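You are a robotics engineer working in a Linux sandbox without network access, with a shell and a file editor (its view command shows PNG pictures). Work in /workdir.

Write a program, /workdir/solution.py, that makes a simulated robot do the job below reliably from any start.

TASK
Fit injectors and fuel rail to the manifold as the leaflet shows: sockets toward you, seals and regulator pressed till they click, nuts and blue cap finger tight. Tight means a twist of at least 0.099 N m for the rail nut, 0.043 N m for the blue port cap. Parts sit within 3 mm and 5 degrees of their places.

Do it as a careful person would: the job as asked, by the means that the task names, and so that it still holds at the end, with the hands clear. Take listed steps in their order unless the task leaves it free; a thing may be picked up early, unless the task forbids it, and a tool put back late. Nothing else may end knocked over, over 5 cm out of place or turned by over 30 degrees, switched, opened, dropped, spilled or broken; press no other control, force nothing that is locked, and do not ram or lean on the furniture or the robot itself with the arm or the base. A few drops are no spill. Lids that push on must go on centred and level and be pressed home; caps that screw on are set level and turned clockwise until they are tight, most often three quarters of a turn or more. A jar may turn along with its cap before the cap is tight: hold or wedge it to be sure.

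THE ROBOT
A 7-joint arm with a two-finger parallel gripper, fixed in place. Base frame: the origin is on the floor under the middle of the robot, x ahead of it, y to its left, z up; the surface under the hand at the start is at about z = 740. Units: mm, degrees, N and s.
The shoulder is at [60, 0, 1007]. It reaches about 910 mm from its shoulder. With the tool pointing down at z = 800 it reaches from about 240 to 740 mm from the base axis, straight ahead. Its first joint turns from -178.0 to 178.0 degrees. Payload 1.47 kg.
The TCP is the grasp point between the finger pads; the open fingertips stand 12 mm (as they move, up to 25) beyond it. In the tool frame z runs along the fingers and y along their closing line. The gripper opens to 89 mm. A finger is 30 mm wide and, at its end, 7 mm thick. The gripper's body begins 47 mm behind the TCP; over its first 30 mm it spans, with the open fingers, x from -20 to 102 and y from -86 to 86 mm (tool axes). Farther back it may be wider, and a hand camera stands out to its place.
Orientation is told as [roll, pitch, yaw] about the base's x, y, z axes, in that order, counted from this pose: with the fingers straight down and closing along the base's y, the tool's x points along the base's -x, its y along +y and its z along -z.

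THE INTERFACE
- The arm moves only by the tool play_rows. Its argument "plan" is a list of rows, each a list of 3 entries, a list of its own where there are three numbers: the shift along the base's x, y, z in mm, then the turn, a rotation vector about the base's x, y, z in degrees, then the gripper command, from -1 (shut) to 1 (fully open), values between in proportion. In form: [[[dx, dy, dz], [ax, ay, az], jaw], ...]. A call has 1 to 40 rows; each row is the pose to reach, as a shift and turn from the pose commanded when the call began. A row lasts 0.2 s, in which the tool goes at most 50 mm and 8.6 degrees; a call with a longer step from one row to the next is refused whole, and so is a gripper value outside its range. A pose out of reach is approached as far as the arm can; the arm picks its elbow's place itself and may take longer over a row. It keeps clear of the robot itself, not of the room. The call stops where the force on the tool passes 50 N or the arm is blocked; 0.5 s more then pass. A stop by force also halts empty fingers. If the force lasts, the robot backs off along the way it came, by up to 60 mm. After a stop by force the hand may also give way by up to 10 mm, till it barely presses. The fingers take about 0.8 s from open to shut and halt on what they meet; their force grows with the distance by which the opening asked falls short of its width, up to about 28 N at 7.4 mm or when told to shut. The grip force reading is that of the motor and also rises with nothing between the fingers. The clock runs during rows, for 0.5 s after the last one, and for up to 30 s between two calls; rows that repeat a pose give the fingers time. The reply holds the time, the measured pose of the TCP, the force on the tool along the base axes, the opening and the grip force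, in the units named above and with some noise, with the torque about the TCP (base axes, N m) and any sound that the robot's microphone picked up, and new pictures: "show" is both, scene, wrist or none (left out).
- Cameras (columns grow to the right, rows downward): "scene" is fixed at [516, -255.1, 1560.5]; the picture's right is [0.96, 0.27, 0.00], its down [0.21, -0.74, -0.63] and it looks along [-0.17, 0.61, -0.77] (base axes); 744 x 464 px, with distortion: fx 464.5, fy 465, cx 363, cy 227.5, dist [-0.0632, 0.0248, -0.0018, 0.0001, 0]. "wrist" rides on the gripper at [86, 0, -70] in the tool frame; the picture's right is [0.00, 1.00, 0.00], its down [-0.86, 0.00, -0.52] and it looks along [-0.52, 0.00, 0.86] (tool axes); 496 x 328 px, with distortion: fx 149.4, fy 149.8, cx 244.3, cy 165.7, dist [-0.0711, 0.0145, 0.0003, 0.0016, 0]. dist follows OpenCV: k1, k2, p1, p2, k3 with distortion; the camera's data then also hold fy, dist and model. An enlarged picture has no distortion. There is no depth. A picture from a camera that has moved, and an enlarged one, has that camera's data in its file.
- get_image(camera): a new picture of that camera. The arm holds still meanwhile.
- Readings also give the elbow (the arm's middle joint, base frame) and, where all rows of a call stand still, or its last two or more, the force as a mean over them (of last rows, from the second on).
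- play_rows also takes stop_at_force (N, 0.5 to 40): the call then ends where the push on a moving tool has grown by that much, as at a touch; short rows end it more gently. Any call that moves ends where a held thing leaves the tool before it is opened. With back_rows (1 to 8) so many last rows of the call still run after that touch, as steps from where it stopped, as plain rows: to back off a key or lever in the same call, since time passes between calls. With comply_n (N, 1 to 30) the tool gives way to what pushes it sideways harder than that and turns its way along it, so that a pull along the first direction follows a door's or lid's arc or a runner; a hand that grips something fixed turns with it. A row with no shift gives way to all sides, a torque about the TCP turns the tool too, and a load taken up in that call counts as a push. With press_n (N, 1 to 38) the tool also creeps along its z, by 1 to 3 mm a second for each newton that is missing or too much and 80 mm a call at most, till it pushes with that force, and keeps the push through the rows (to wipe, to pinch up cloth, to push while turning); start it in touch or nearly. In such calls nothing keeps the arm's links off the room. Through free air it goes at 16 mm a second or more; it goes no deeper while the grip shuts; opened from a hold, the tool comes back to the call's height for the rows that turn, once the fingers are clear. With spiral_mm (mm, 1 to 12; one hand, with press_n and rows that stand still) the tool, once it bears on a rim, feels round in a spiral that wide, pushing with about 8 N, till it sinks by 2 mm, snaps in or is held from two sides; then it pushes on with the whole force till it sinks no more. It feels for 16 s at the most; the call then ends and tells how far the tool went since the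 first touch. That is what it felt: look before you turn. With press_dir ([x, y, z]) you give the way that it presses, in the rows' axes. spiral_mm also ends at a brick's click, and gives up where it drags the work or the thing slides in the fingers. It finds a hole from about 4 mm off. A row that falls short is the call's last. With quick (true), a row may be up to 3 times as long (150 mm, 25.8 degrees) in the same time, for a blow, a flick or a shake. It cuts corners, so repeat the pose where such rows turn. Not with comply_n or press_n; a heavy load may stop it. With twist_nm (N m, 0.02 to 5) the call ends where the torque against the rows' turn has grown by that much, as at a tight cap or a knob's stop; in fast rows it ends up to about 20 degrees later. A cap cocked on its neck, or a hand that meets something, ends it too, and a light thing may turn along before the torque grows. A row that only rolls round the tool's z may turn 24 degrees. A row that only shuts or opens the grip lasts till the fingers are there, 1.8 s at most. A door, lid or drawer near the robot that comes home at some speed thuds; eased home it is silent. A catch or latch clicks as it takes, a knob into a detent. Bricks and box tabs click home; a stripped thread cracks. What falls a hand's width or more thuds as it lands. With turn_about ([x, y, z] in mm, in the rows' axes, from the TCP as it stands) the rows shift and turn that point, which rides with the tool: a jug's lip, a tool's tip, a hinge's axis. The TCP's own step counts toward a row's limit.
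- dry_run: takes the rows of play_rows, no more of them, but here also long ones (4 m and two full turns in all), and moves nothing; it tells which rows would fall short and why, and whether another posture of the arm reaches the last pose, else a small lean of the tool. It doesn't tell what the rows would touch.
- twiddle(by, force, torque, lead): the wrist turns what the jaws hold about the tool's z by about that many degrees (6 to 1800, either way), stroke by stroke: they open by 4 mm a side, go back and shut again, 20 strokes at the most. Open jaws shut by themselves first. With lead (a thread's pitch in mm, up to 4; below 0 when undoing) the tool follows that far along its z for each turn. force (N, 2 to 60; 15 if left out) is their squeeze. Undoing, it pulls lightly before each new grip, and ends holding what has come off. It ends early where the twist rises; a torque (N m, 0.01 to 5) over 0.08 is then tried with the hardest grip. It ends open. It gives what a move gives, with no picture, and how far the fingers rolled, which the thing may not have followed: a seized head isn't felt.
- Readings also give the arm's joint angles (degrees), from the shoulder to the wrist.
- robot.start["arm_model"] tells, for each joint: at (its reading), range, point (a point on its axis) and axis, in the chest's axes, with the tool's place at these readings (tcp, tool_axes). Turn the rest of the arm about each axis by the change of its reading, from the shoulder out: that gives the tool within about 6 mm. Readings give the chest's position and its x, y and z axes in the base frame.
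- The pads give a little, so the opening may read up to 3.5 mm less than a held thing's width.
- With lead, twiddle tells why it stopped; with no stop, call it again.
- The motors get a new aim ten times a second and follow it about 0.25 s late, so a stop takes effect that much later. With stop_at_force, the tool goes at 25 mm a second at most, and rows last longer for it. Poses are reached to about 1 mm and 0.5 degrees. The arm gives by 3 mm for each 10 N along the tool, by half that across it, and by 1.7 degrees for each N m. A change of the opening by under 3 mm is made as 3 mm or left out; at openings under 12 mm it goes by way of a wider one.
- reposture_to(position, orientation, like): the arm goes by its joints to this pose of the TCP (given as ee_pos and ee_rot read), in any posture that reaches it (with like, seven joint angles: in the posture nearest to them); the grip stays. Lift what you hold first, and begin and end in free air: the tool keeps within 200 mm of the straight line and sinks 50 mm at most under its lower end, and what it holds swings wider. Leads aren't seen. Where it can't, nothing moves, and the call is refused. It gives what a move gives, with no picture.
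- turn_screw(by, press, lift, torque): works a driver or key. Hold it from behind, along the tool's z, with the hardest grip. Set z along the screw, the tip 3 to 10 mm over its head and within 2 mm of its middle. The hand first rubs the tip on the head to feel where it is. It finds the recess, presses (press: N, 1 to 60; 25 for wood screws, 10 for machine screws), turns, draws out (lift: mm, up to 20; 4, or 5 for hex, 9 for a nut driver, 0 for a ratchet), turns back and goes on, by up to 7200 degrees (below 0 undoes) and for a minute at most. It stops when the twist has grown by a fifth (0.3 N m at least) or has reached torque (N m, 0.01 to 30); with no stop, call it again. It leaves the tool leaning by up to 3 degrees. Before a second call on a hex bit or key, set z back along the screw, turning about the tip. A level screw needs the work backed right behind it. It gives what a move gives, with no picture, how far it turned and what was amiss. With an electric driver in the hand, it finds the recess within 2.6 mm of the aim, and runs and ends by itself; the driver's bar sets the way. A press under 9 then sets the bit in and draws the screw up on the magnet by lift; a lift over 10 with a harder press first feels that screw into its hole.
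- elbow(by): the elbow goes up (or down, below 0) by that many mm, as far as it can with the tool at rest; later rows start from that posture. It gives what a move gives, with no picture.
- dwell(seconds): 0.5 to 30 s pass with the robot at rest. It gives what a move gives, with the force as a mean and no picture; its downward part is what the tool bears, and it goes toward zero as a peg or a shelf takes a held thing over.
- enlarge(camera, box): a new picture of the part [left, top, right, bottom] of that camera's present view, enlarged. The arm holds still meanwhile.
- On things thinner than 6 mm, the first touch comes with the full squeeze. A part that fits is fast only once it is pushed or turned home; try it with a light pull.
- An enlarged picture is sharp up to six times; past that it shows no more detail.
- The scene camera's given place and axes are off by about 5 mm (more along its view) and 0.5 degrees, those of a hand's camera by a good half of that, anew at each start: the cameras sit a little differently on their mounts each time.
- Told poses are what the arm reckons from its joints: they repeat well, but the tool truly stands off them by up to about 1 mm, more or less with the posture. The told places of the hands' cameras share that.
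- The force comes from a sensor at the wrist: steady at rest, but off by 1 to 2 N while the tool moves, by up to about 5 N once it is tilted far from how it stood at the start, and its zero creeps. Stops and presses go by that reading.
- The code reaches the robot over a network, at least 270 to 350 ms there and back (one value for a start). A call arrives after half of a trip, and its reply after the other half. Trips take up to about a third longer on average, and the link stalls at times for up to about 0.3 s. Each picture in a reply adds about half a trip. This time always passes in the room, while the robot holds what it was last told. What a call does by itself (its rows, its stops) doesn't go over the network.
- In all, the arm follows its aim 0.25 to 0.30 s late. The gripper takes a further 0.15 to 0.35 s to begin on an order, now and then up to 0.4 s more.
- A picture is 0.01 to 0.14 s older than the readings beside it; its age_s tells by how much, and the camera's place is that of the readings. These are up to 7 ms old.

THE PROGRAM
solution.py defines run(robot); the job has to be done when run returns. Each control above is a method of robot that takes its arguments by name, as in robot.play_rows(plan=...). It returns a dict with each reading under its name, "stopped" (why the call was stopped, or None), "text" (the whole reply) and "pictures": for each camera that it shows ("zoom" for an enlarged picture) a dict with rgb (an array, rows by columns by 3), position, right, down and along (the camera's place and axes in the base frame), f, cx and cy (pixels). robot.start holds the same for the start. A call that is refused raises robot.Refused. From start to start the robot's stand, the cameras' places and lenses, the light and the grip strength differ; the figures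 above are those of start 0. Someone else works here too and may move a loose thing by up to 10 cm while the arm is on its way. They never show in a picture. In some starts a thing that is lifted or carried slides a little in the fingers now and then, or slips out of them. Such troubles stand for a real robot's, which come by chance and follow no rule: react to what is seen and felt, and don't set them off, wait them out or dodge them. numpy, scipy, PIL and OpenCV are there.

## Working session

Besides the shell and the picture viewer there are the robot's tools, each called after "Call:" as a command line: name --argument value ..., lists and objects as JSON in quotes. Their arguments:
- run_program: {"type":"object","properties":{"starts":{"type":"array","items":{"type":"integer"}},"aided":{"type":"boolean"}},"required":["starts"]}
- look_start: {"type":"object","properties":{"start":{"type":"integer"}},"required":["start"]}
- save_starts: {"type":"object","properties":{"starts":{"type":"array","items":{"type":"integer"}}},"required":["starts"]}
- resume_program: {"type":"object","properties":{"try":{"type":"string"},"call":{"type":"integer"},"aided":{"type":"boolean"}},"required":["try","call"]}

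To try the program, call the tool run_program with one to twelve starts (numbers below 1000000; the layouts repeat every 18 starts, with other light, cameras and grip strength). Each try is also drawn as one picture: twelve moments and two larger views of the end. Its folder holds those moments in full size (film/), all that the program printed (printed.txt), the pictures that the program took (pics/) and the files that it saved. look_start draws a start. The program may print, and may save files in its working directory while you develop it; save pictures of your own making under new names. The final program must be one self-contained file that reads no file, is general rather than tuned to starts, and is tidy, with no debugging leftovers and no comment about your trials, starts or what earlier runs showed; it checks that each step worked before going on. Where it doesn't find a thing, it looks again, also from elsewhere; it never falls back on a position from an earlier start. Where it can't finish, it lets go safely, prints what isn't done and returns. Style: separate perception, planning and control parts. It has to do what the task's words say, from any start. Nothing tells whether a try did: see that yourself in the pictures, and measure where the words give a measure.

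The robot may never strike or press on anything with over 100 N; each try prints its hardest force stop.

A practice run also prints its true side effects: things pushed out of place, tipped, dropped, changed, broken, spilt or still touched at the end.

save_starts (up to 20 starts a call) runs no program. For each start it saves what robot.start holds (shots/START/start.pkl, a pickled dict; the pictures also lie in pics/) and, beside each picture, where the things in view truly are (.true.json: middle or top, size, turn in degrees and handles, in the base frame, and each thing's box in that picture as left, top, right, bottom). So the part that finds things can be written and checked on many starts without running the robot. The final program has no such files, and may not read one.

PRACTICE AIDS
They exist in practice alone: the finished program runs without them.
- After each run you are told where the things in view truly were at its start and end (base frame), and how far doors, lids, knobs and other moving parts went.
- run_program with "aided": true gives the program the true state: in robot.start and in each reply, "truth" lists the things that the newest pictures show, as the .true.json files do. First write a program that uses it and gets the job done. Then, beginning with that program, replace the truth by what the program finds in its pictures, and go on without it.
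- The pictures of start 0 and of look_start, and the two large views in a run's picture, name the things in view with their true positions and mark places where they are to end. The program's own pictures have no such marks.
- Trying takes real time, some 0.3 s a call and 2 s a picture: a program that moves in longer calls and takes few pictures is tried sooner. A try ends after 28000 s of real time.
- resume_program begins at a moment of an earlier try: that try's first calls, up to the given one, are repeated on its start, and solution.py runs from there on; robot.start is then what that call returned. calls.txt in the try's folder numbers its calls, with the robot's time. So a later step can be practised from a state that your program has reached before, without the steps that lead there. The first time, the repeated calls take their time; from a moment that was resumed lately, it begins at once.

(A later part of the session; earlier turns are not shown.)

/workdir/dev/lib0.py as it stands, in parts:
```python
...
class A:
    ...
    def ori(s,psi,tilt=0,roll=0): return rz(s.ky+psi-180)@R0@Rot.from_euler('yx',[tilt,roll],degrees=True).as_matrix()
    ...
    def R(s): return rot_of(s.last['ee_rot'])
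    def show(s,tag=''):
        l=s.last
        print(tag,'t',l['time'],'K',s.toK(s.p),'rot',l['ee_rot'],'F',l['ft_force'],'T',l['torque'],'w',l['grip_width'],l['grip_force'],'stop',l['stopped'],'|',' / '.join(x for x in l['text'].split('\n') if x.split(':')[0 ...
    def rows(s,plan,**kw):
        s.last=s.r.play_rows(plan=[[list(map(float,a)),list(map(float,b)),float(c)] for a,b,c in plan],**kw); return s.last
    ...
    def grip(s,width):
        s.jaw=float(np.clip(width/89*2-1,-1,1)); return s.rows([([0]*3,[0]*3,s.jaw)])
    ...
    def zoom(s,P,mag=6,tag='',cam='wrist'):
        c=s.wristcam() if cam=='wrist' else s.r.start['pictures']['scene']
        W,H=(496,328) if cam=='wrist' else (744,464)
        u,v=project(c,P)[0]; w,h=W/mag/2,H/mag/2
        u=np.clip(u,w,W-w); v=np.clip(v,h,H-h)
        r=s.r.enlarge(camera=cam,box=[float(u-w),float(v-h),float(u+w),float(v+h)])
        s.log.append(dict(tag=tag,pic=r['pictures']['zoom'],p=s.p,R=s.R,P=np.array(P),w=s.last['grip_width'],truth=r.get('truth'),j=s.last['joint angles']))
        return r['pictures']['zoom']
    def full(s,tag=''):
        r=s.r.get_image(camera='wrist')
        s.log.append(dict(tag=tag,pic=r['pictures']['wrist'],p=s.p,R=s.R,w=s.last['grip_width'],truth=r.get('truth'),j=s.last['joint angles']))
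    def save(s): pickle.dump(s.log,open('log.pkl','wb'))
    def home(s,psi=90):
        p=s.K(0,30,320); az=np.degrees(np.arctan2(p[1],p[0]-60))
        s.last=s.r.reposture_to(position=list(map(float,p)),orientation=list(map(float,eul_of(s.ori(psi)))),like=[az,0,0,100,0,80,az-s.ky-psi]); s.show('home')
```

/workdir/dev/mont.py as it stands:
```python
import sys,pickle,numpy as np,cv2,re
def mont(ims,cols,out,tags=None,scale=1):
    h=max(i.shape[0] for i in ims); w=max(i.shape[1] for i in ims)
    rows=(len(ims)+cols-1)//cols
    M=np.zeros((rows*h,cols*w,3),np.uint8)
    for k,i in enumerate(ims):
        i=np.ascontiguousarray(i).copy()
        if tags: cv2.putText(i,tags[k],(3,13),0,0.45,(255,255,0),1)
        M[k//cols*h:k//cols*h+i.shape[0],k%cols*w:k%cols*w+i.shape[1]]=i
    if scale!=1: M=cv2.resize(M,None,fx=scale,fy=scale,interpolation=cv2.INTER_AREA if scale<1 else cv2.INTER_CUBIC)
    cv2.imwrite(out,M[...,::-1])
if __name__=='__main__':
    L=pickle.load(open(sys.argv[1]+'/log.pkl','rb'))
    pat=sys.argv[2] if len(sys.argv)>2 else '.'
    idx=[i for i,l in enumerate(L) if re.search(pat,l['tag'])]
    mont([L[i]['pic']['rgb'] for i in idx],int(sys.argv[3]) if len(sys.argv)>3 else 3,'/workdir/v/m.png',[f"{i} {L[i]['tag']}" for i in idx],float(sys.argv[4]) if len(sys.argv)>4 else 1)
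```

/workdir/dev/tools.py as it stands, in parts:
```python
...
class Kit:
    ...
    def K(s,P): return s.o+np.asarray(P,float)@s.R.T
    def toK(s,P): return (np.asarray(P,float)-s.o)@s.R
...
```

View /workdir/v/m.png

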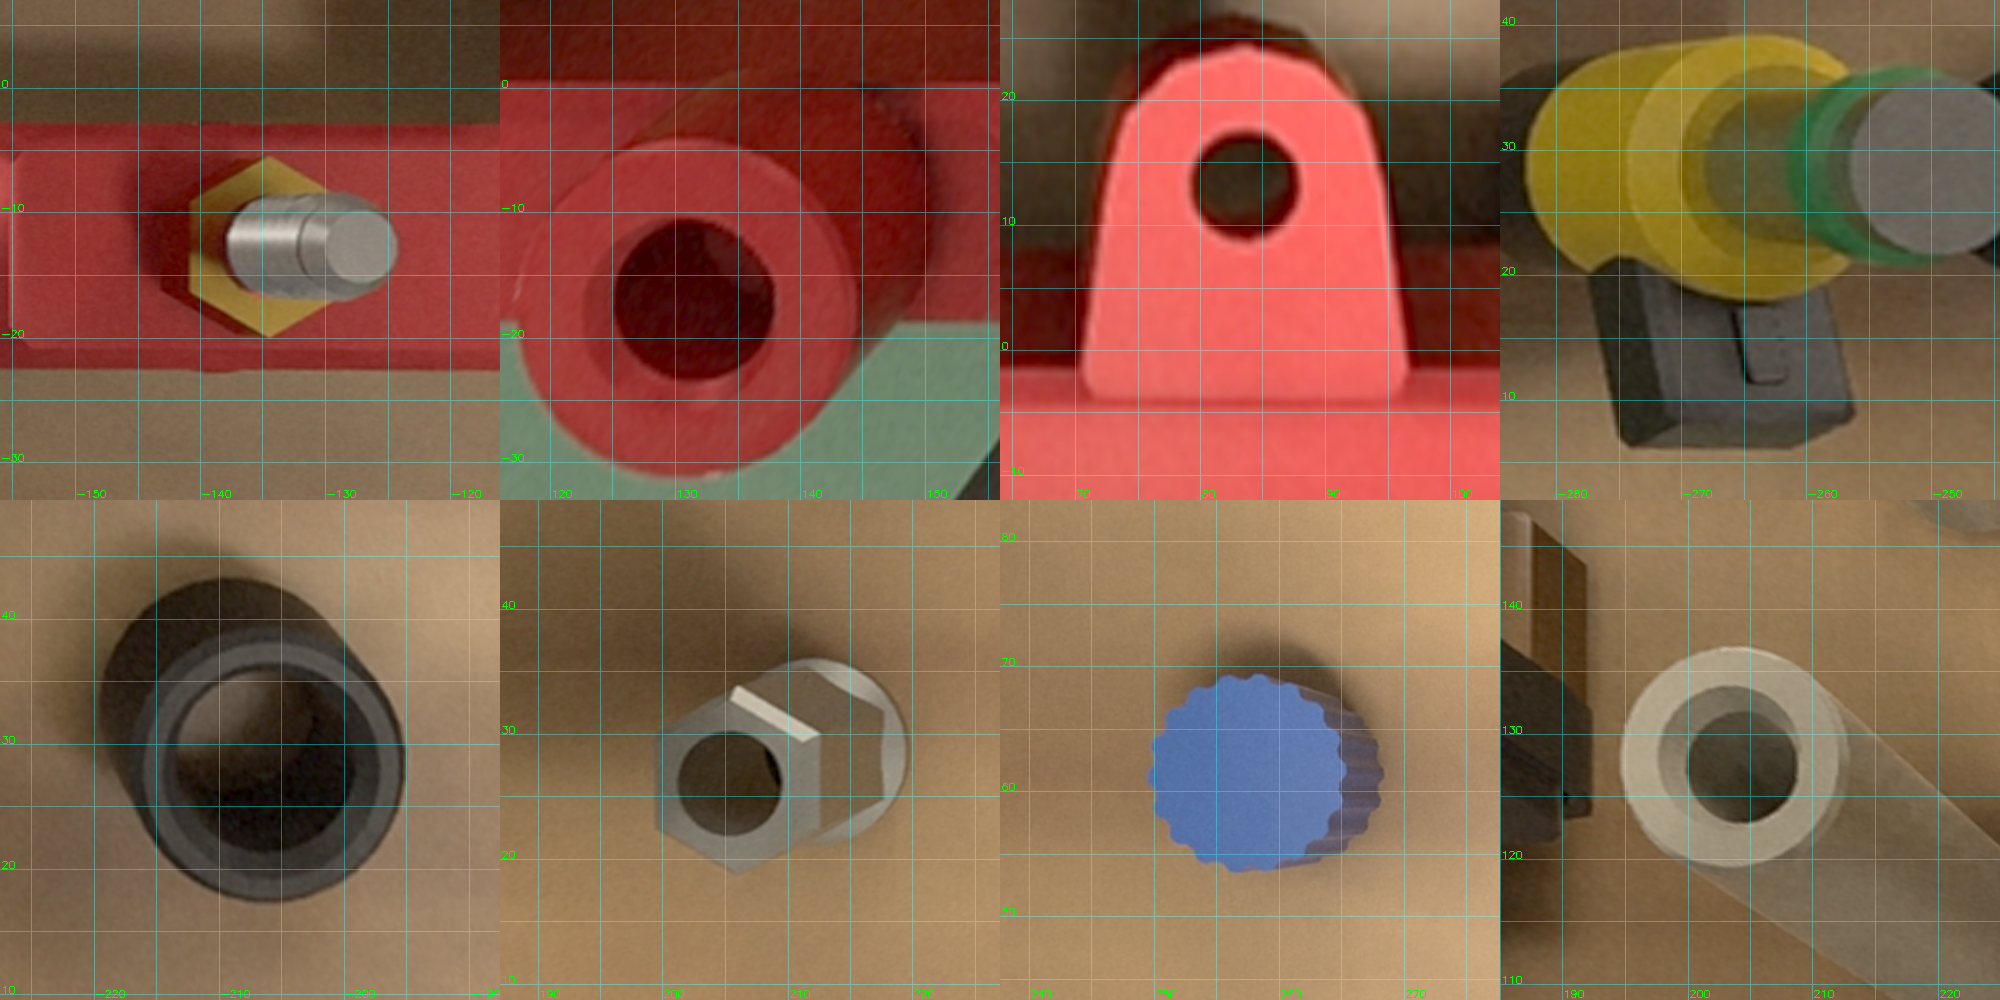

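```bash
cd /workdir
cat > dev/e4.py <<'E'
def run(robot):
    a=A(robot); a.home(0); Z=np.zeros(3)
    def tr(name):
        for t in a.last.get('truth',[]):
            if name in t['name']: print('   ',t['name'],a.toK(t['centre']),t['yaw']-a.ky,t['tilt'],t['size'])
    def down(z,f=5,step=2.):
        d=a.toK(a.p)[2]-z; n=int(np.ceil(d/step))
        a.rows([([0,0,-d*(i+1)/n],Z,a.jaw) for i in range(n)],stop_at_force=f); a.show('down')
    def go(x,y,z,psi):
        a.go(a.K(x,y,z),a.ori(psi)); 
    a.grip(32)
    for psi in (0,45,90):
        go(100,0,200,psi); a.zoom(a.p+[0,0,45],3.3,f'grip{psi}','scene')
    a.full('x'); 
    for t in robot.get_image(camera='wrist')['truth']: print(t)
    go(-207.3,29.3,220,0); go(-207.3,29.3,60,0); a.zoom(a.K(-207.3,29.3,6),6,'seal')
    down(30.5); a.grip(18); a.show('grip'); a.rows([(Z,Z,a.jaw)]*3); a.show('grip')
    go(-207.3,29.3,220,0); a.zoom(a.p+a.R@[0,0,22],6,'held'); a.zoom(a.p+a.R@[0,0,22],6,'held','scene')
    go(-41.9,77.5,220,0); go(-41.9,77.5,105,0); a.zoom(a.K(-42,77.5,66),5,'hover')
    down(82); a.zoom(a.K(-42,77.5,66),5,'in'); a.last=robot.get_image(camera='wrist')|{k:v for k,v in a.last.items() if k!='truth'}; tr('seal')
    for i in range(6):
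        a.rows([([0,0,-1],Z,a.jaw),([0,0,-2],Z,a.jaw),([0,0,-2],Z,a.jaw)]); a.show('push')
        if 'click' in a.last['text']: break
    a.zoom(a.K(-42,77.5,66),5,'pushed')
    a.grip(32); a.show('open'); go(-41.9,77.5,130,0); a.zoom(a.K(-42,77.5,66),6,'done')
    a.last=robot.get_image(camera='wrist')|{k:v for k,v in a.last.items() if k!='truth'}; tr('seal')
    a.save()
E
cat dev/lib0.py dev/e4.py > solution.py
```

```text
(no output)
```

Call:
run_program --starts '[0]' --aided true

```text
start 0: the program ran to its end; ended at 55 s after 36 calls; force stops 0; side effects: none; picture: runs/007_start0/film.png
truly, at the start (base frame, mm): yellow injector middle [233.0, 475.0, 790.0], turned -61.0 degrees; yellow injector middle [277.0, 499.0, 790.0], turned -61.0 degrees; yellow injector middle [321.0, 524.0, 790.0], turned -61.0 degrees; yellow injector middle [365.0, 548.0, 790.0], turned -61.0 degrees; rail spacer middle [553.0, 116.0, 769.0], turned -61.0 degrees; rail spacer middle [597.0, 140.0, 769.0], turned -61.0 degrees; red fuel rail middle [342.0, 233.0, 777.0], turned -61.0 degrees; black injector seal middle [267.0, 429.0, 760.0], turned -61.0 degrees; black injector seal middle [311.0, 453.0, 760.0], turned -61.0 degrees; black injector seal middle [354.0, 477.0, 760.0], turned -61.0 degrees; black injector seal middle [398.0, 501.0, 760.0], turned -61.0 degrees; rail nut middle [467.0, 66.0, 759.0], turned -61.0 degrees; rail nut middle [511.0, 90.0, 759.0], turned -61.0 degrees; pressure regulator middle [603.0, 78.0, 780.0], turned -61.0 degrees; blue port cap middle [522.0, 38.0, 761.0], turned -61.0 degrees
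truly, at the end (base frame, mm): yellow injector middle [233.0, 475.0, 790.0], turned -61.0 degrees; yellow injector middle [277.0, 499.0, 790.0], turned -61.0 degrees; yellow injector middle [321.0, 524.0, 790.0], turned -61.0 degrees; rail spacer middle [554.0, 116.0, 769.0], turned -61.0 degrees; rail spacer middle [597.0, 140.0, 769.0], turned -61.0 degrees; red fuel rail middle [342.0, 233.0, 777.0], turned -61.0 degrees; black injector seal middle [391.0, 309.0, 819.0], turned -62.0 degrees; rail nut middle [467.0, 66.0, 759.0], turned -61.0 degrees; rail nut middle [511.0, 90.0, 759.0], turned -61.0 degrees; pressure regulator middle [603.0, 78.0, 780.0], turned -61.0 degrees; blue port cap middle [522.0, 38.0, 761.0], turned -61.0 degrees; inlet manifold middle [437.0, 286.0, 830.0], turned -61.0 degrees; fuel rail kit board middle [415.0, 274.0, 756.0], turned -61.0 degrees; fuel rail leaflet middle [644.0, 504.0, 873.0], turned -45.0 degrees
z of: [70.0, -280.0] / stopped in row 10: the force on the tool changed by as much as was asked; the commanded pose now lies on the row's line, as far along as the tool got
    black injector seal [-43.2   78.83  65.  ] 0.0 0 [22.0, 22.0, 12.0]
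    black injector seal [-207.45   79.54    6.  ] 0.0 0 [22.0, 22.0, 12.0]
    black injector seal [-207.59  128.79    6.  ] 0.0 0 [22.0, 22.0, 12.0]
    black injector seal [-207.25  178.91    6.  ] 0.0 0 [22.0, 22.0, 12.0]
push t 41.6 K [-42.1   78.33  90.8 ] rot [0.0, -0.1, 118.9] F [0.5, -0.2, 3.5] T [-0.05, 0.0, 0.0] w 22.0 10.9 stop None | joint angles: [40.7, 6.8, 2.2, 130.8, -0.2, 42.4, 104.2] / joints allow a turn about the tool's z of: [70.0, -280.0]
push t 43.1 K [-42.04  78.64  90.8 ] rot [0.0, -0.1, 118.9] F [-0.8, -1.6, 7.6] T [-0.1, 0.03, 0.0] w 22.0 10.7 stop None | joint angles: [40.7, 6.8, 2.2, 130.7, -0.2, 42.4, 104.2] / joints allow a turn about the tool's z of: [70.0, -280.0]
push t 44.6 K [-42.18  78.6   89.9 ] rot [-0.1, -0.1, 118.9] F [-1.8, -2.2, 9.8] T [-0.1, 0.03, 0.0] w 22.0 10.7 stop None | joint angles: [40.7, 6.9, 2.2, 130.7, -0.2, 42.3, 104.2] / joints allow a turn about the tool's z of: [70.0, -280.0]
push t 46.6 K [-42.39  78.84  88.2 ] rot [-0.2, -0.2, 118.9] F [-1.8, -2.2, 9.9] T [-0.11, 0.07, 0.0] w 22.0 13.3 stop None | joint angles: [40.7, 7.1, 2.3, 130.9, -0.3, 41.8, 104.3] / joints allow a turn about the tool's z of: [70.0, -280.0]
push t 48.1 K [-42.48  78.89  87.5 ] rot [-0.2, -0.2, 118.9] F [-2.7, -2.9, 11.8] T [-0.13, 0.05, 0.0] w 22.0 13.3 stop None | joint angles: [40.7, 7.2, 2.3, 131.0, -0.3, 41.6, 104.3] / joints allow a turn about the tool's z of: [70.0, -280.0]
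push t 49.6 K [-42.39  78.84  87.  ] rot [-0.2, -0.2, 119.0] F [-3.9, -2.5, 14.6] T [-0.18, 0.17, -0.01] w 22.0 13.7 stop None | joint angles: [40.7, 7.3, 2.3, 131.0, -0.2, 41.6, 104.1] / joints allow a turn about the tool's z of: [70.0, -280.0]
open t 52.2 K [-42.36  78.7   87.  ] rot [0.0, -0.1, 118.9] F [-0.3, 0.3, -0.2] T [-0.06, -0.04, 0.0] w 32.3 0.0 stop None | mean force: [-0.18, 0.23, 0.18] / joint angles: [40.7, 7.3, 2.3, 130.9, -0.2, 41.8, 104.2] / joints allow a turn about the tool's z of: [70.0, -280.0]
    black injector seal [-42.72  79.7   65.  ] -1.0 0 [22.0, 22.0, 12.0]
    black injector seal [-207.45   79.54    6.  ] 0.0 0 [22.0, 22.0, 12.0]
    black injector seal [-207.59  128.79    6.  ] 0.0 0 [22.0, 22.0, 12.0]
    black injector seal [-207.25  178.91    6.  ] 0.0 0 [22.0, 22.0, 12.0]
```

```bash
cd /workdir; grep -E 'leaflet|board' runs/007_start0/printed.txt;  grep -v "^{" runs/007_start0/printed.txt | sed 's/joint angles.*joints allow[^]]*]//' | cut -c1-260; python3 dev/mont.py runs/007_start0 'grip|seal|held|hover|in|pushed|done' 3 0.85
```

```text
home t 4.8 K [ -0.24  30.09 320.3 ] rot [0.0, -0.2, 119.0] F [-0.3, 0.2, 0.1] T [-0.05, -0.04, -0.01] w 88.8 0.1 stop None | joint angles: [34.4, -16.2, 3.6, 116.0, 1.2, 80.2, 98.7]
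down t 25.4 K [-206.38   29.9    31.  ] rot [-0.1, 0.1, 119.0] F [0.0, 0.3, 0.2] T [-0.05, -0.01, -0.01] w 32.3 0.1 stop None | 
grip t 27.2 K [-206.61   29.69   31.6 ] rot [-0.1, 0.1, 119.0] F [-0.3, -0.6, 2.5] T [-0.05, 0.01, 0.0] w 18.8 3.2 stop None | mean force: [-0.08, 0.09, 0.79] / 
grip t 28.7 K [-206.61   29.69   31.6 ] rot [-0.1, 0.1, 119.0] F [-0.4, -0.5, 2.7] T [-0.06, -0.01, 0.0] w 18.8 3.3 stop None | mean force: [-0.29, -0.47, 2.65] / 
down t 39.0 K [-41.98  78.15  90.9 ] rot [0.1, -0.1, 119.0] F [0.1, 0.2, 0.7] T [-0.05, 0.03, 0.0] w 22.0 10.5 stop stopped in row 10: the force on the tool changed by as much as was asked; the commanded pose now lies on the row's line, as far along as the too
    black injector seal [-43.2   78.83  65.  ] 0.0 0 [22.0, 22.0, 12.0]
    black injector seal [-207.45   79.54    6.  ] 0.0 0 [22.0, 22.0, 12.0]
    black injector seal [-207.59  128.79    6.  ] 0.0 0 [22.0, 22.0, 12.0]
    black injector seal [-207.25  178.91    6.  ] 0.0 0 [22.0, 22.0, 12.0]
push t 41.6 K [-42.1   78.33  90.8 ] rot [0.0, -0.1, 118.9] F [0.5, -0.2, 3.5] T [-0.05, 0.0, 0.0] w 22.0 10.9 stop None | 
push t 43.1 K [-42.04  78.64  90.8 ] rot [0.0, -0.1, 118.9] F [-0.8, -1.6, 7.6] T [-0.1, 0.03, 0.0] w 22.0 10.7 stop None | 
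push t 44.6 K [-42.18  78.6   89.9 ] rot [-0.1, -0.1, 118.9] F [-1.8, -2.2, 9.8] T [-0.1, 0.03, 0.0] w 22.0 10.7 stop None | 
push t 46.6 K [-42.39  78.84  88.2 ] rot [-0.2, -0.2, 118.9] F [-1.8, -2.2, 9.9] T [-0.11, 0.07, 0.0] w 22.0 13.3 stop None | 
push t 48.1 K [-42.48  78.89  87.5 ] rot [-0.2, -0.2, 118.9] F [-2.7, -2.9, 11.8] T [-0.13, 0.05, 0.0] w 22.0 13.3 stop None | 
push t 49.6 K [-42.39  78.84  87.  ] rot [-0.2, -0.2, 119.0] F [-3.9, -2.5, 14.6] T [-0.18, 0.17, -0.01] w 22.0 13.7 stop None | 
open t 52.2 K [-42.36  78.7   87.  ] rot [0.0, -0.1, 118.9] F [-0.3, 0.3, -0.2] T [-0.06, -0.04, 0.0] w 32.3 0.0 stop None | mean force: [-0.18, 0.23, 0.18] / 
    black injector seal [-42.72  79.7   65.  ] -1.0 0 [22.0, 22.0, 12.0]
    black injector seal [-207.45   79.54    6.  ] 0.0 0 [22.0, 22.0, 12.0]
    black injector seal [-207.59  128.79    6.  ] 0.0 0 [22.0, 22.0, 12.0]
    black injector seal [-207.25  178.91    6.  ] 0.0 0 [22.0, 22.0, 12.0]
```

View /workdir/v/m.png

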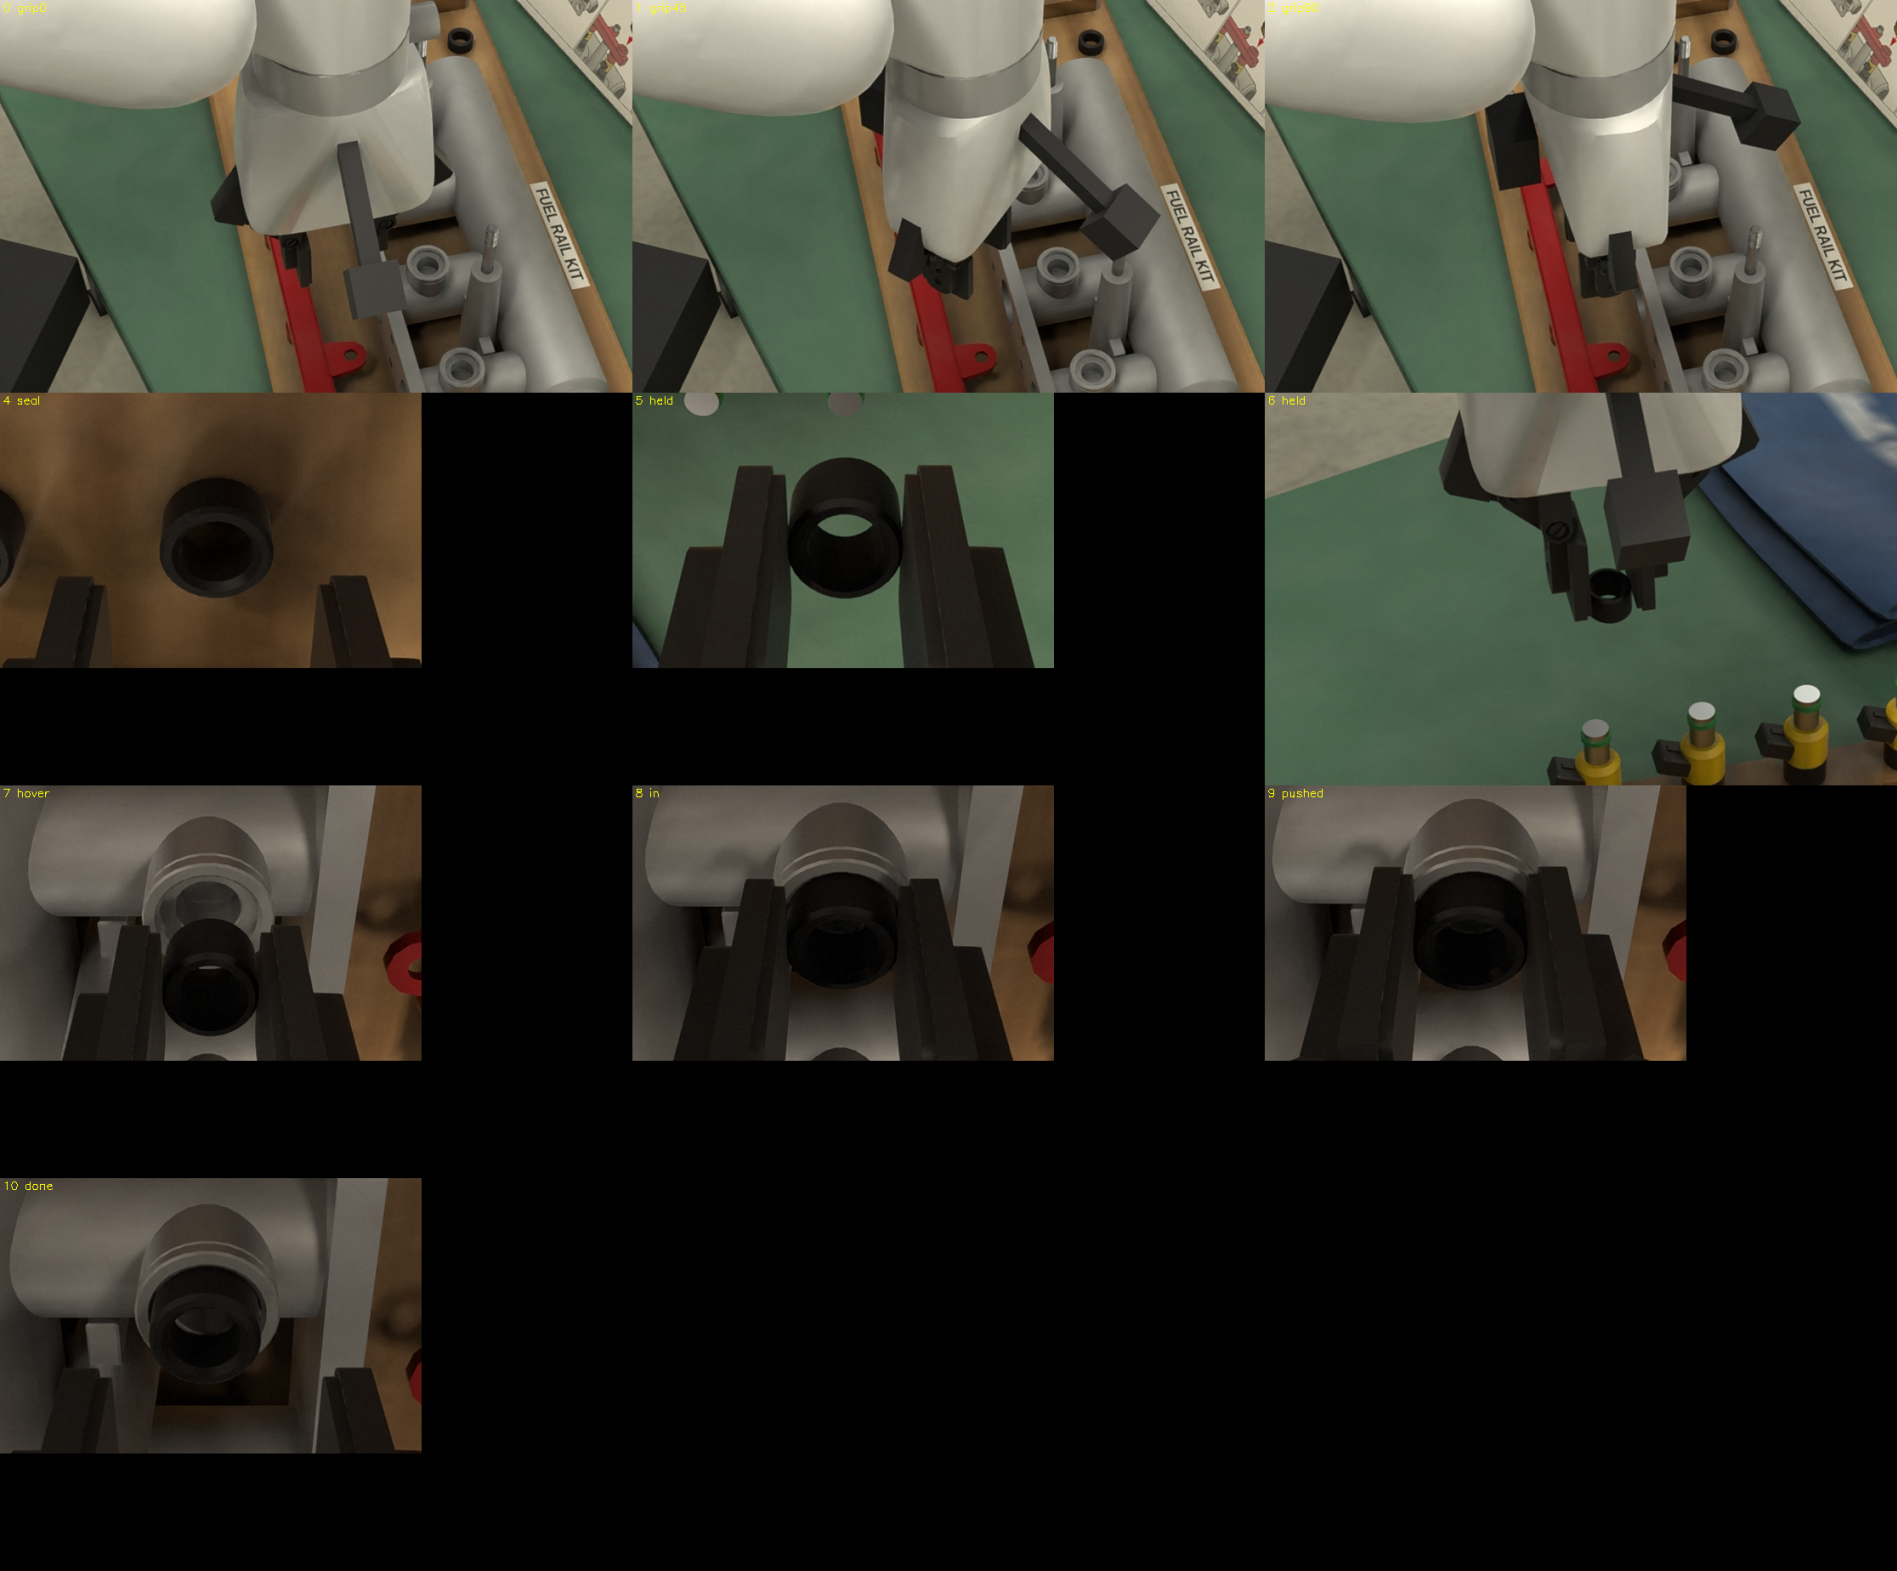

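```bash
cd /workdir; tail -3 runs/007_start0/calls.txt; grep -E "leaflet|board" runs/007_start0/printed.txt; python3 - <<'E'
import re
s=open('dev/lib0.py').read()
s=s.replace("not in('time',","not in('joint angles','joints allow a turn about the tool\\'s z of','time',").replace("'stop',l['stopped'],'|'","'|'").replace(".join(x for x in l['text']",".join(x[:230] for x in l['text']")
s+='''
    def tr(s,name):
        r=s.r.get_image(camera='wrist')
        for t in r.get('truth',[]):
            if any(n in t['name'] for n in name.split('|')): print('   ',t['name'],s.toK(t['centre']),t['yaw']-s.ky,t['tilt'],t['size'])
    def down(s,z,f=5,step=2.,**kw):
        d=s.toK(s.p)[2]-z; n=min(40,int(np.ceil(d/step)))
        s.rows([([0,0,-d*(i+1)/n],[0,0,0],s.jaw) for i in range(n)],stop_at_force=f,**kw); s.show('down')
    def g(s,x,y,z,psi): s.go(s.K(x,y,z),s.ori(psi))
    def hold(s,n=3,**kw): s.rows([([0]*3,[0]*3,s.jaw)]*n,**kw)
def resumed(robot,jaw):
    a=A(robot,(342,233,-61)); a.last=robot.dwell(seconds=.5); a.jaw=jaw/89*2-1; return a
'''
open('dev/lib0.py','w').write(s)
E
cat > dev/e5.py <<'E'
def run(robot):
    a=resumed(robot,32); Z=np.zeros(3)
    a.grip(0); a.g(-42,77.5,100,0); a.down(90)
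    for f in (8,14,20,26,32,38):
        a.hold(5,press_n=f); a.show(f'press{f}')
        if 'click' in a.last['text']: break
    a.g(-42,77.5,130,0); a.grip(34); a.zoom(a.K(-42,77.5,66),6,'done'); a.tr('seal|manif')
    a.g(-42,77.5,220,0); a.g(-264.3,29.2,220,90); a.g(-264.3,29.2,110,90);  a.zoom(a.K(-264,29,45),5,'inj')
    a.down(63); a.grip(0); a.hold(); a.show('grip')
    a.g(-264.3,29.2,110,90); a.show('lift'); a.g(-264.3,29.2,230,90);a.zoom(a.p+a.R@[0,0,30],4,'held'); a.zoom(a.p+a.R@[0,0,30],6,'held','scene'); a.tr('inj')
    a.g(-42,77.5,230,90); a.g(-42,77.5,145,90); a.zoom(a.K(-42,77.5,80),5,'hover'); a.zoom(a.K(-42,77.5,100),6,'hover','scene')
    a.down(100,6); a.zoom(a.K(-42,77.5,80),5,'in'); a.tr('inj')
    for f in (8,14,20):
        a.hold(5,press_n=f); a.show(f'press{f}')
    a.grip(34); a.show('open'); a.g(-42,77.5,200,90); a.zoom(a.K(-42,77.5,100),5,'done'); a.zoom(a.K(-42,77.5,100),6,'done','scene'); a.tr('inj|manif')
    a.save()
E
sed -i "s/c=s.wristcam() if cam=='wrist' else s.r.start\['pictures'\]\['scene'\]/c=s.wristcam() if cam=='wrist' else s.scene()/" dev/lib0.py
python3 - <<'E'
s=open('/workdir/dev/lib0.py').read()
s=s.replace("    def full(s","    def scene(s):\n        if not hasattr(s,'sc'): s.sc=s.r.get_image(camera='scene')['pictures']['scene']\n        return s.sc\n    def full(s")
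open('/workdir/dev/lib0.py','w').write(s)
E
cat dev/lib0.py dev/e5.py > solution.py
```

```text
34 53.7 s play_rows
35 54.1 s enlarge
36 54.7 s get_image
```

Call:
resume_program --try "007_start0" --call 36 --aided true

```text
start 0: the program ran to its end; ended at 120 s after 42 calls; force stops 0; side effects: none; picture: runs/008_start0/film.png
truly, at the start (base frame, mm): yellow injector middle [233.0, 475.0, 790.0], turned -61.0 degrees; yellow injector middle [277.0, 499.0, 790.0], turned -61.0 degrees; yellow injector middle [321.0, 524.0, 790.0], turned -61.0 degrees; yellow injector middle [365.0, 548.0, 790.0], turned -61.0 degrees; rail spacer middle [553.0, 116.0, 769.0], turned -61.0 degrees; rail spacer middle [597.0, 140.0, 769.0], turned -61.0 degrees; red fuel rail middle [342.0, 233.0, 777.0], turned -61.0 degrees; black injector seal middle [267.0, 429.0, 760.0], turned -61.0 degrees; black injector seal middle [311.0, 453.0, 760.0], turned -61.0 degrees; black injector seal middle [354.0, 477.0, 760.0], turned -61.0 degrees; black injector seal middle [398.0, 501.0, 760.0], turned -61.0 degrees; rail nut middle [467.0, 66.0, 759.0], turned -61.0 degrees; rail nut middle [511.0, 90.0, 759.0], turned -61.0 degrees; pressure regulator middle [603.0, 78.0, 780.0], turned -61.0 degrees; blue port cap middle [522.0, 38.0, 761.0], turned -61.0 degrees
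truly, at the end (base frame, mm): yellow injector middle [385.0, 305.0, 842.0], turned -61.0 degrees; yellow injector middle [277.0, 499.0, 790.0], turned -61.0 degrees; yellow injector middle [321.0, 524.0, 790.0], turned -61.0 degrees; yellow injector middle [365.0, 548.0, 790.0], turned -61.0 degrees; rail spacer middle [554.0, 116.0, 769.0], turned -61.0 degrees; rail spacer middle [597.0, 140.0, 769.0], turned -61.0 degrees; red fuel rail middle [342.0, 233.0, 777.0], turned -61.0 degrees; black injector seal middle [391.0, 309.0, 818.0], turned -61.0 degrees; black injector seal middle [311.0, 453.0, 760.0], turned -61.0 degrees; black injector seal middle [355.0, 477.0, 760.0], turned -61.0 degrees; black injector seal middle [398.0, 501.0, 760.0], turned -61.0 degrees; rail nut middle [467.0, 66.0, 759.0], turned -61.0 degrees; rail nut middle [511.0, 90.0, 759.0], turned -61.0 degrees; pressure regulator middle [603.0, 78.0, 780.0], turned -61.0 degrees; blue port cap middle [522.0, 38.0, 761.0], turned -61.0 degrees; inlet manifold middle [437.0, 286.0, 830.0], turned -61.0 degrees
 36.  ] 0.0 0 [21.0, 34.0, 68.0]
    yellow injector [-264.35  172.83   36.  ] 0.0 0 [21.0, 34.0, 68.0]
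    black injector seal [-41.84  79.22  64.  ] 0.0 0 [22.0, 22.0, 12.0]
    black injector seal [-207.45   79.54    6.  ] 0.0 0 [22.0, 22.0, 12.0]
    black injector seal [-207.1   129.66    6.  ] 0.0 0 [22.0, 22.0, 12.0]
    black injector seal [-207.25  178.91    6.  ] 0.0 0 [22.0, 22.0, 12.0]
down t 108.1 K [-41.79  78.27 115.5 ] rot [-0.1, 0.4, -151.1] F [0.6, 0.7, 0.2] T [-0.07, -0.03, 0.0] w 20.4 28.1 | stopped in row 18: the force on the tool changed by as much as was asked; the commanded pose now lies on the row's line, as far along as the tool got
    yellow injector [-42.61  71.64  88.  ] 0.0 0 [21.0, 34.0, 68.0]
    yellow injector [-264.16   72.11   36.  ] 0.0 0 [21.0, 34.0, 68.0]
    yellow injector [-264.7   122.71   36.  ] 0.0 0 [21.0, 34.0, 68.0]
    yellow injector [-264.35  172.83   36.  ] 0.0 0 [21.0, 34.0, 68.0]
    black injector seal [-41.84  79.22  64.  ] 0.0 0 [22.0, 22.0, 12.0]
    black injector seal [-207.45   79.54    6.  ] 0.0 0 [22.0, 22.0, 12.0]
    black injector seal [-207.1   129.66    6.  ] 0.0 0 [22.0, 22.0, 12.0]
    black injector seal [-207.25  178.91    6.  ] 0.0 0 [22.0, 22.0, 12.0]
press8 t 111.1 K [-41.88  78.32 115.5 ] rot [-0.1, 0.4, -151.1] F [-0.3, -1.4, 7.1] T [-0.13, 0.07, 0.04] w 20.4 27.9 | mean force: [-0.49, -1.28, 6.8]
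press14 t 112.9 K [-41.88  78.32 115.5 ] rot [-0.1, 0.5, -151.1] F [-2.8, -3.4, 13.0] T [-0.2, 0.1, 0.04] w 20.4 27.5 | mean force: [-2.62, -3.34, 12.82]
press20 t 114.8 K [-41.96  78.6  115.2 ] rot [0.0, 0.6, -151.1] F [-4.9, -5.2, 18.9] T [-0.26, 0.12, -0.01] w 20.4 28.1 | mean force: [-4.83, -5.27, 18.4]
open t 116.7 K [-41.78  78.5  115.2 ] rot [0.0, 0.3, -151.1] F [0.0, 0.3, 0.1] T [-0.06, 0.01, -0.01] w 33.6 0.0 | mean force: [0.06, 0.26, 0.25]
    yellow injector [-42.13  72.51  88.  ] 0.0 0 [21.0, 34.0, 68.0]
    yellow injector [-264.16   72.11   36.  ] 0.0 0 [21.0, 34.0, 68.0]
    yellow injector [-264.7   122.71   36.  ] 0.0 0 [21.0, 34.0, 68.0]
    yellow injector [-264.35  172.83   36.  ] 0.0 0 [21.0, 34.0, 68.0]
    black injector seal [-42.72  79.7   64.  ] 0.0 0 [22.0, 22.0, 12.0]
    black injector seal [-207.45   79.54    6.  ] 0.0 0 [22.0, 22.0, 12.0]
    black injector seal [-207.1   129.66    6.  ] 0.0 0 [22.0, 22.0, 12.0]
    black injector seal [-207.25  178.91    6.  ] 0.0 0 [22.0, 22.0, 12.0]
    inlet manifold [ -0.3  108.78  76.  ] 0.0 0 [312.0, 132.0, 153.0]
```

```bash
cd /workdir; head -22 runs/008_start0/printed.txt | cut -c1-200; python3 dev/mont.py runs/008_start0 . 3 0.8
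```

```text
down t 61.0 K [-42.46  78.3   95.3 ] rot [0.0, -0.1, 118.9] F [-0.2, 0.4, 0.5] T [-0.09, -0.03, 0.0] w 0.0 21.8 | stopped in row 5: the force on the tool changed by as much as was asked; the commanded
press8 t 63.0 K [-42.54  78.58  95.1 ] rot [-0.2, -0.1, 118.9] F [-1.7, -2.0, 8.8] T [-0.13, 0.01, 0.0] w 0.0 22.3 | mean force: [-1.66, -1.73, 7.7]
press14 t 64.9 K [-42.58  78.71  94.9 ] rot [-0.2, -0.1, 118.9] F [-3.5, -3.7, 13.3] T [-0.2, 0.06, 0.0] w 0.0 22.1 | mean force: [-3.38, -3.57, 13.23]
press20 t 67.0 K [-42.62  78.85  94.8 ] rot [-0.2, -0.1, 118.9] F [-6.0, -5.9, 19.4] T [-0.26, 0.09, 0.01] w 0.0 21.4 | mean force: [-5.65, -5.76, 19.24]
press26 t 68.8 K [-42.51  78.22  93.9 ] rot [-0.1, -0.1, 118.9] F [-8.9, -8.9, 26.6] T [-0.33, 0.2, 0.0] w 0.0 22.0 | mean force: [-8.26, -7.73, 25.29] / heard: snap
press32 t 70.7 K [-42.46  78.3   93.8 ] rot [-0.3, -0.1, 118.8] F [-10.0, -9.9, 31.6] T [-0.35, 0.23, -0.01] w 0.0 22.2 | mean force: [-9.97, -9.91, 31.03]
press38 t 72.6 K [-42.45  78.53  93.8 ] rot [-0.3, -0.1, 118.8] F [-12.5, -12.2, 37.8] T [-0.39, 0.27, -0.02] w 0.0 21.9 | mean force: [-12.14, -11.99, 37.26]
    black injector seal [-41.84  79.22  64.  ] 0.0 0 [22.0, 22.0, 12.0]
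    black injector seal [-207.45   79.54    6.  ] 0.0 0 [22.0, 22.0, 12.0]
    black injector seal [-207.1   129.66    6.  ] 0.0 0 [22.0, 22.0, 12.0]
    black injector seal [-207.25  178.91    6.  ] 0.0 0 [22.0, 22.0, 12.0]
    inlet manifold [ -0.3  108.78  76.  ] 0.0 0 [312.0, 132.0, 153.0]
down t 89.8 K [-263.34   29.24   63.1 ] rot [0.1, 0.0, -151.2] F [0.0, 0.4, 0.1] T [-0.08, 0.0, 0.0] w 34.0 0.1 | 
grip t 92.8 K [-263.43   29.29   63.3 ] rot [0.0, 0.1, -151.2] F [0.2, 0.4, 0.1] T [-0.07, 0.02, 0.0] w 20.4 28.3 | mean force: [0.08, 0.4, 0.08]
lift t 94.3 K [-264.32   29.32  110.7 ] rot [0.0, 0.0, -150.7] F [0.2, 0.3, -0.5] T [-0.07, 0.01, -0.01] w 20.4 27.7 | 
    yellow injector [-265.86   21.6   202.  ] 0.0 0 [21.0, 34.0, 68.0]
    yellow injector [-264.16   72.11   36.  ] 0.0 0 [21.0, 34.0, 68.0]
    yellow injector [-264.7   122.71   36.  ] 0.0 0 [21.0, 34.0, 68.0]
    yellow injector [-264.35  172.83   36.  ] 0.0 0 [21.0, 34.0, 68.0]
    black injector seal [-41.84  79.22  64.  ] 0.0 0 [22.0, 22.0, 12.0]
    black injector seal [-207.45   79.54    6.  ] 0.0 0 [22.0, 22.0, 12.0]
    black injector seal [-207.1   129.66    6.  ] 0.0 0 [22.0, 22.0, 12.0]
```

View /workdir/v/m.png

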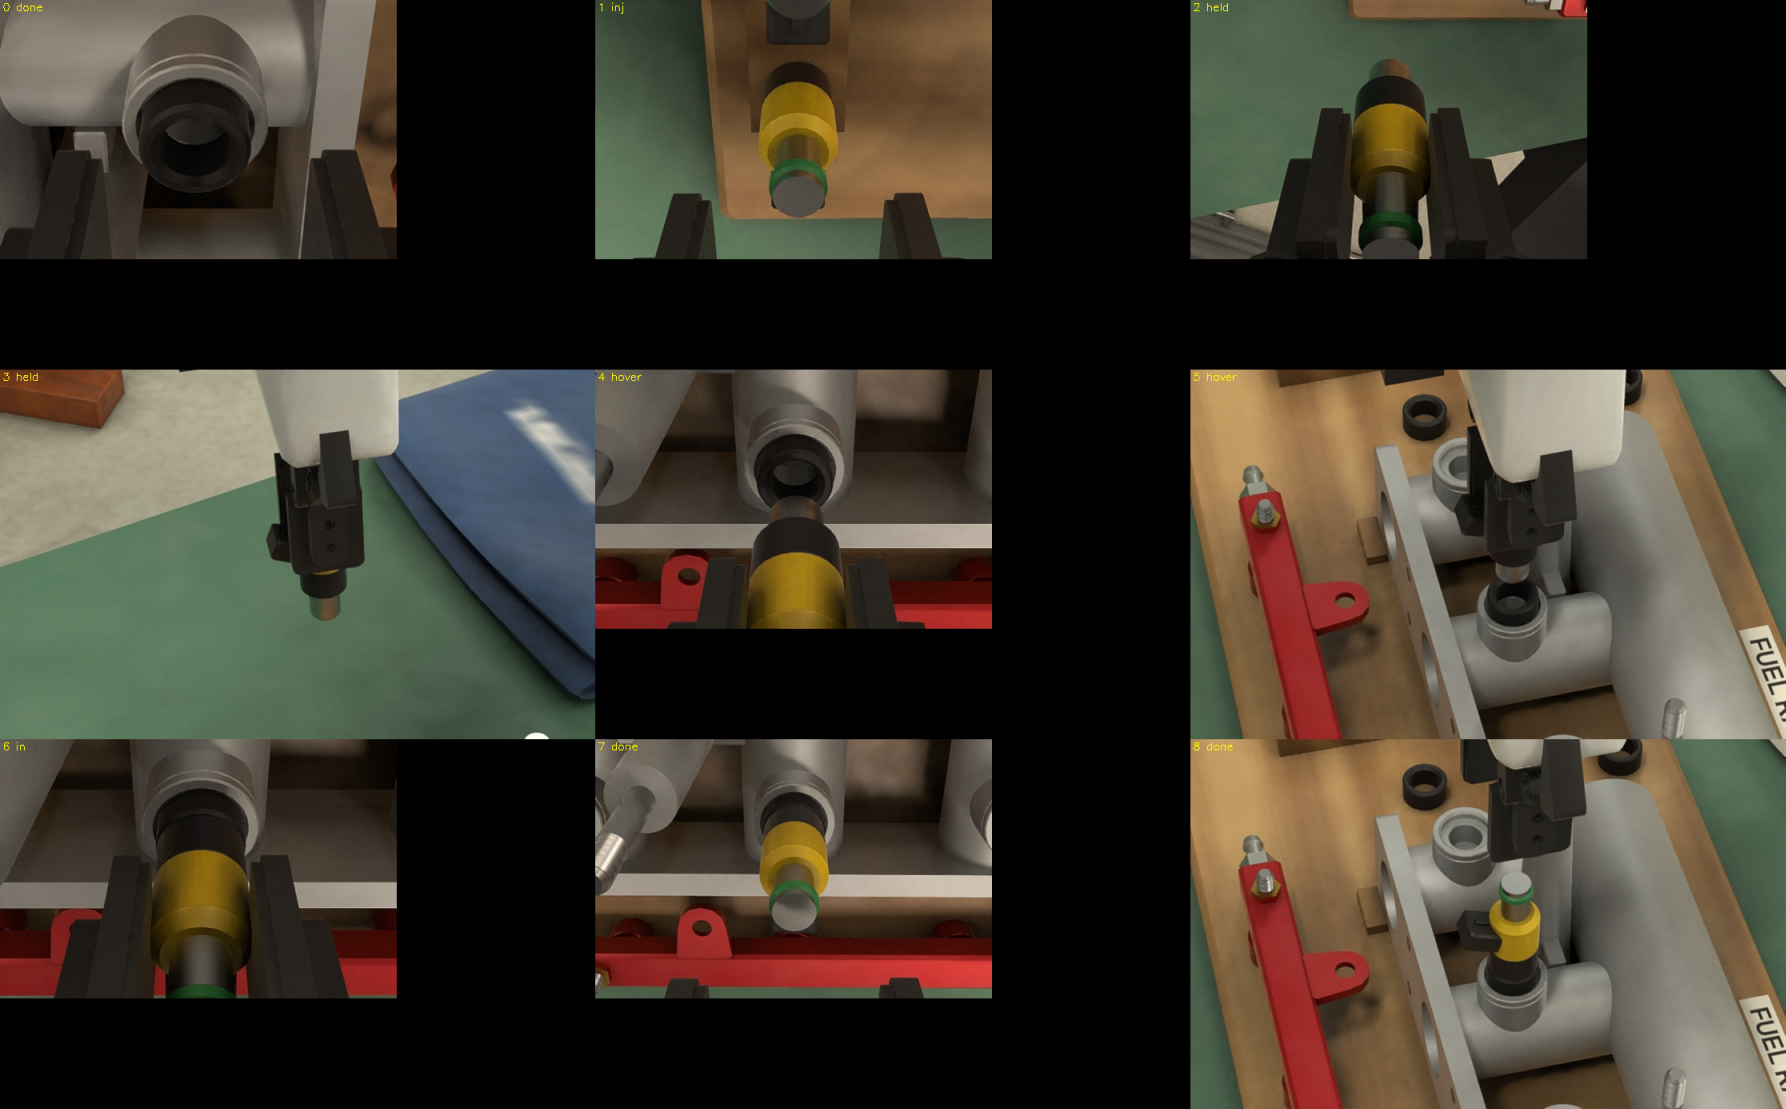

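```bash
cd /workdir
tail -1 runs/008_start0/calls.txt; cat > dev/e6.py <<'E'
def run(robot):
    a=resumed(robot,34); Z=np.zeros(3)
    def g2(x,y,z,psi):
        a.g(x,y,z,psi)
    seats={0:(-125.3,78.3,180),2:(42.1,77.8,180),3:(125.9,77.6,0)}
    for n,i in enumerate((0,2,3)):
        x,y,psi=seats[i]; sy=29.2+50*(n+1)
        a.g(*a.toK(a.p)[:2],230,90); a.g(-206.7,sy,230,0); a.g(-206.7,sy,60,0); a.zoom(a.K(-207,sy,6),6,'seal'); a.down(30.5); a.grip(18); a.show('grip')
        a.g(-206.7,sy,230,0); a.g(x,y,230,90); a.g(x,y,230,psi); a.g(x,y,105,psi); a.zoom(a.K(x,y,66),5,'hover'); a.down(85)
        a.grip(32); a.g(x,y,105,psi); a.grip(0); a.down(90)
        for f in (10,20,30,38):
            F=np.array(a.last['ft_force']); F[2]=0
            a.rows([(F*0.15*1.5,Z,a.jaw)]*5,press_n=f); a.show(f'press{f}')
            if 'snap' in a.last['text']: break
        p=a.p; a.rows([([0,0,30],Z,a.jaw)]*2); print('lift',a.p-p); a.grip(34)
        a.zoom(a.K(x,y,66),6,'done')
    for n,i in enumerate((0,2,3)):
        x,y,psi=seats[i]; sy=29.2+50*(n+1)
        a.g(*a.toK(a.p)[:2],230,90); a.g(-263.8,sy,230,90); a.g(-263.8,sy,110,90); a.zoom(a.K(-264,sy,45),5,'inj'); a.down(63); a.grip(0); a.show('grip')
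        a.g(-263.8,sy,240,90); a.g(x,y,240,90); a.g(x,y,145,90); a.zoom(a.K(x,y,90),4,'hover'); a.down(110,6); a.grip(34)
        a.g(x,y,200,90); a.zoom(a.K(x,y,100),5,'done')
    for (x,y),sy in zip(((-83.5,104.8),(84.3,104.0)),(128.3,178.3)):
        a.g(*a.toK(a.p)[:2],230,90); a.g(205.2,sy,230,90); a.g(205.2,sy,70,90); a.zoom(a.K(205,sy,15),6,'spacer'); a.down(39); a.grip(0); a.show('grip')
        a.g(205.2,sy,230,90); a.g(x,y,230,90); a.g(x,y,205,90); a.zoom(a.K(x,y,160),5,'hover'); a.down(135,6); a.grip(30)
        a.g(x,y,220,90); a.zoom(a.K(x,y,130),5,'done')
    a.tr('inj|spacer|manif')
    a.save()
E
cat dev/lib0.py dev/e6.py > solution.py
```

```text
78 120.0 s get_image
```

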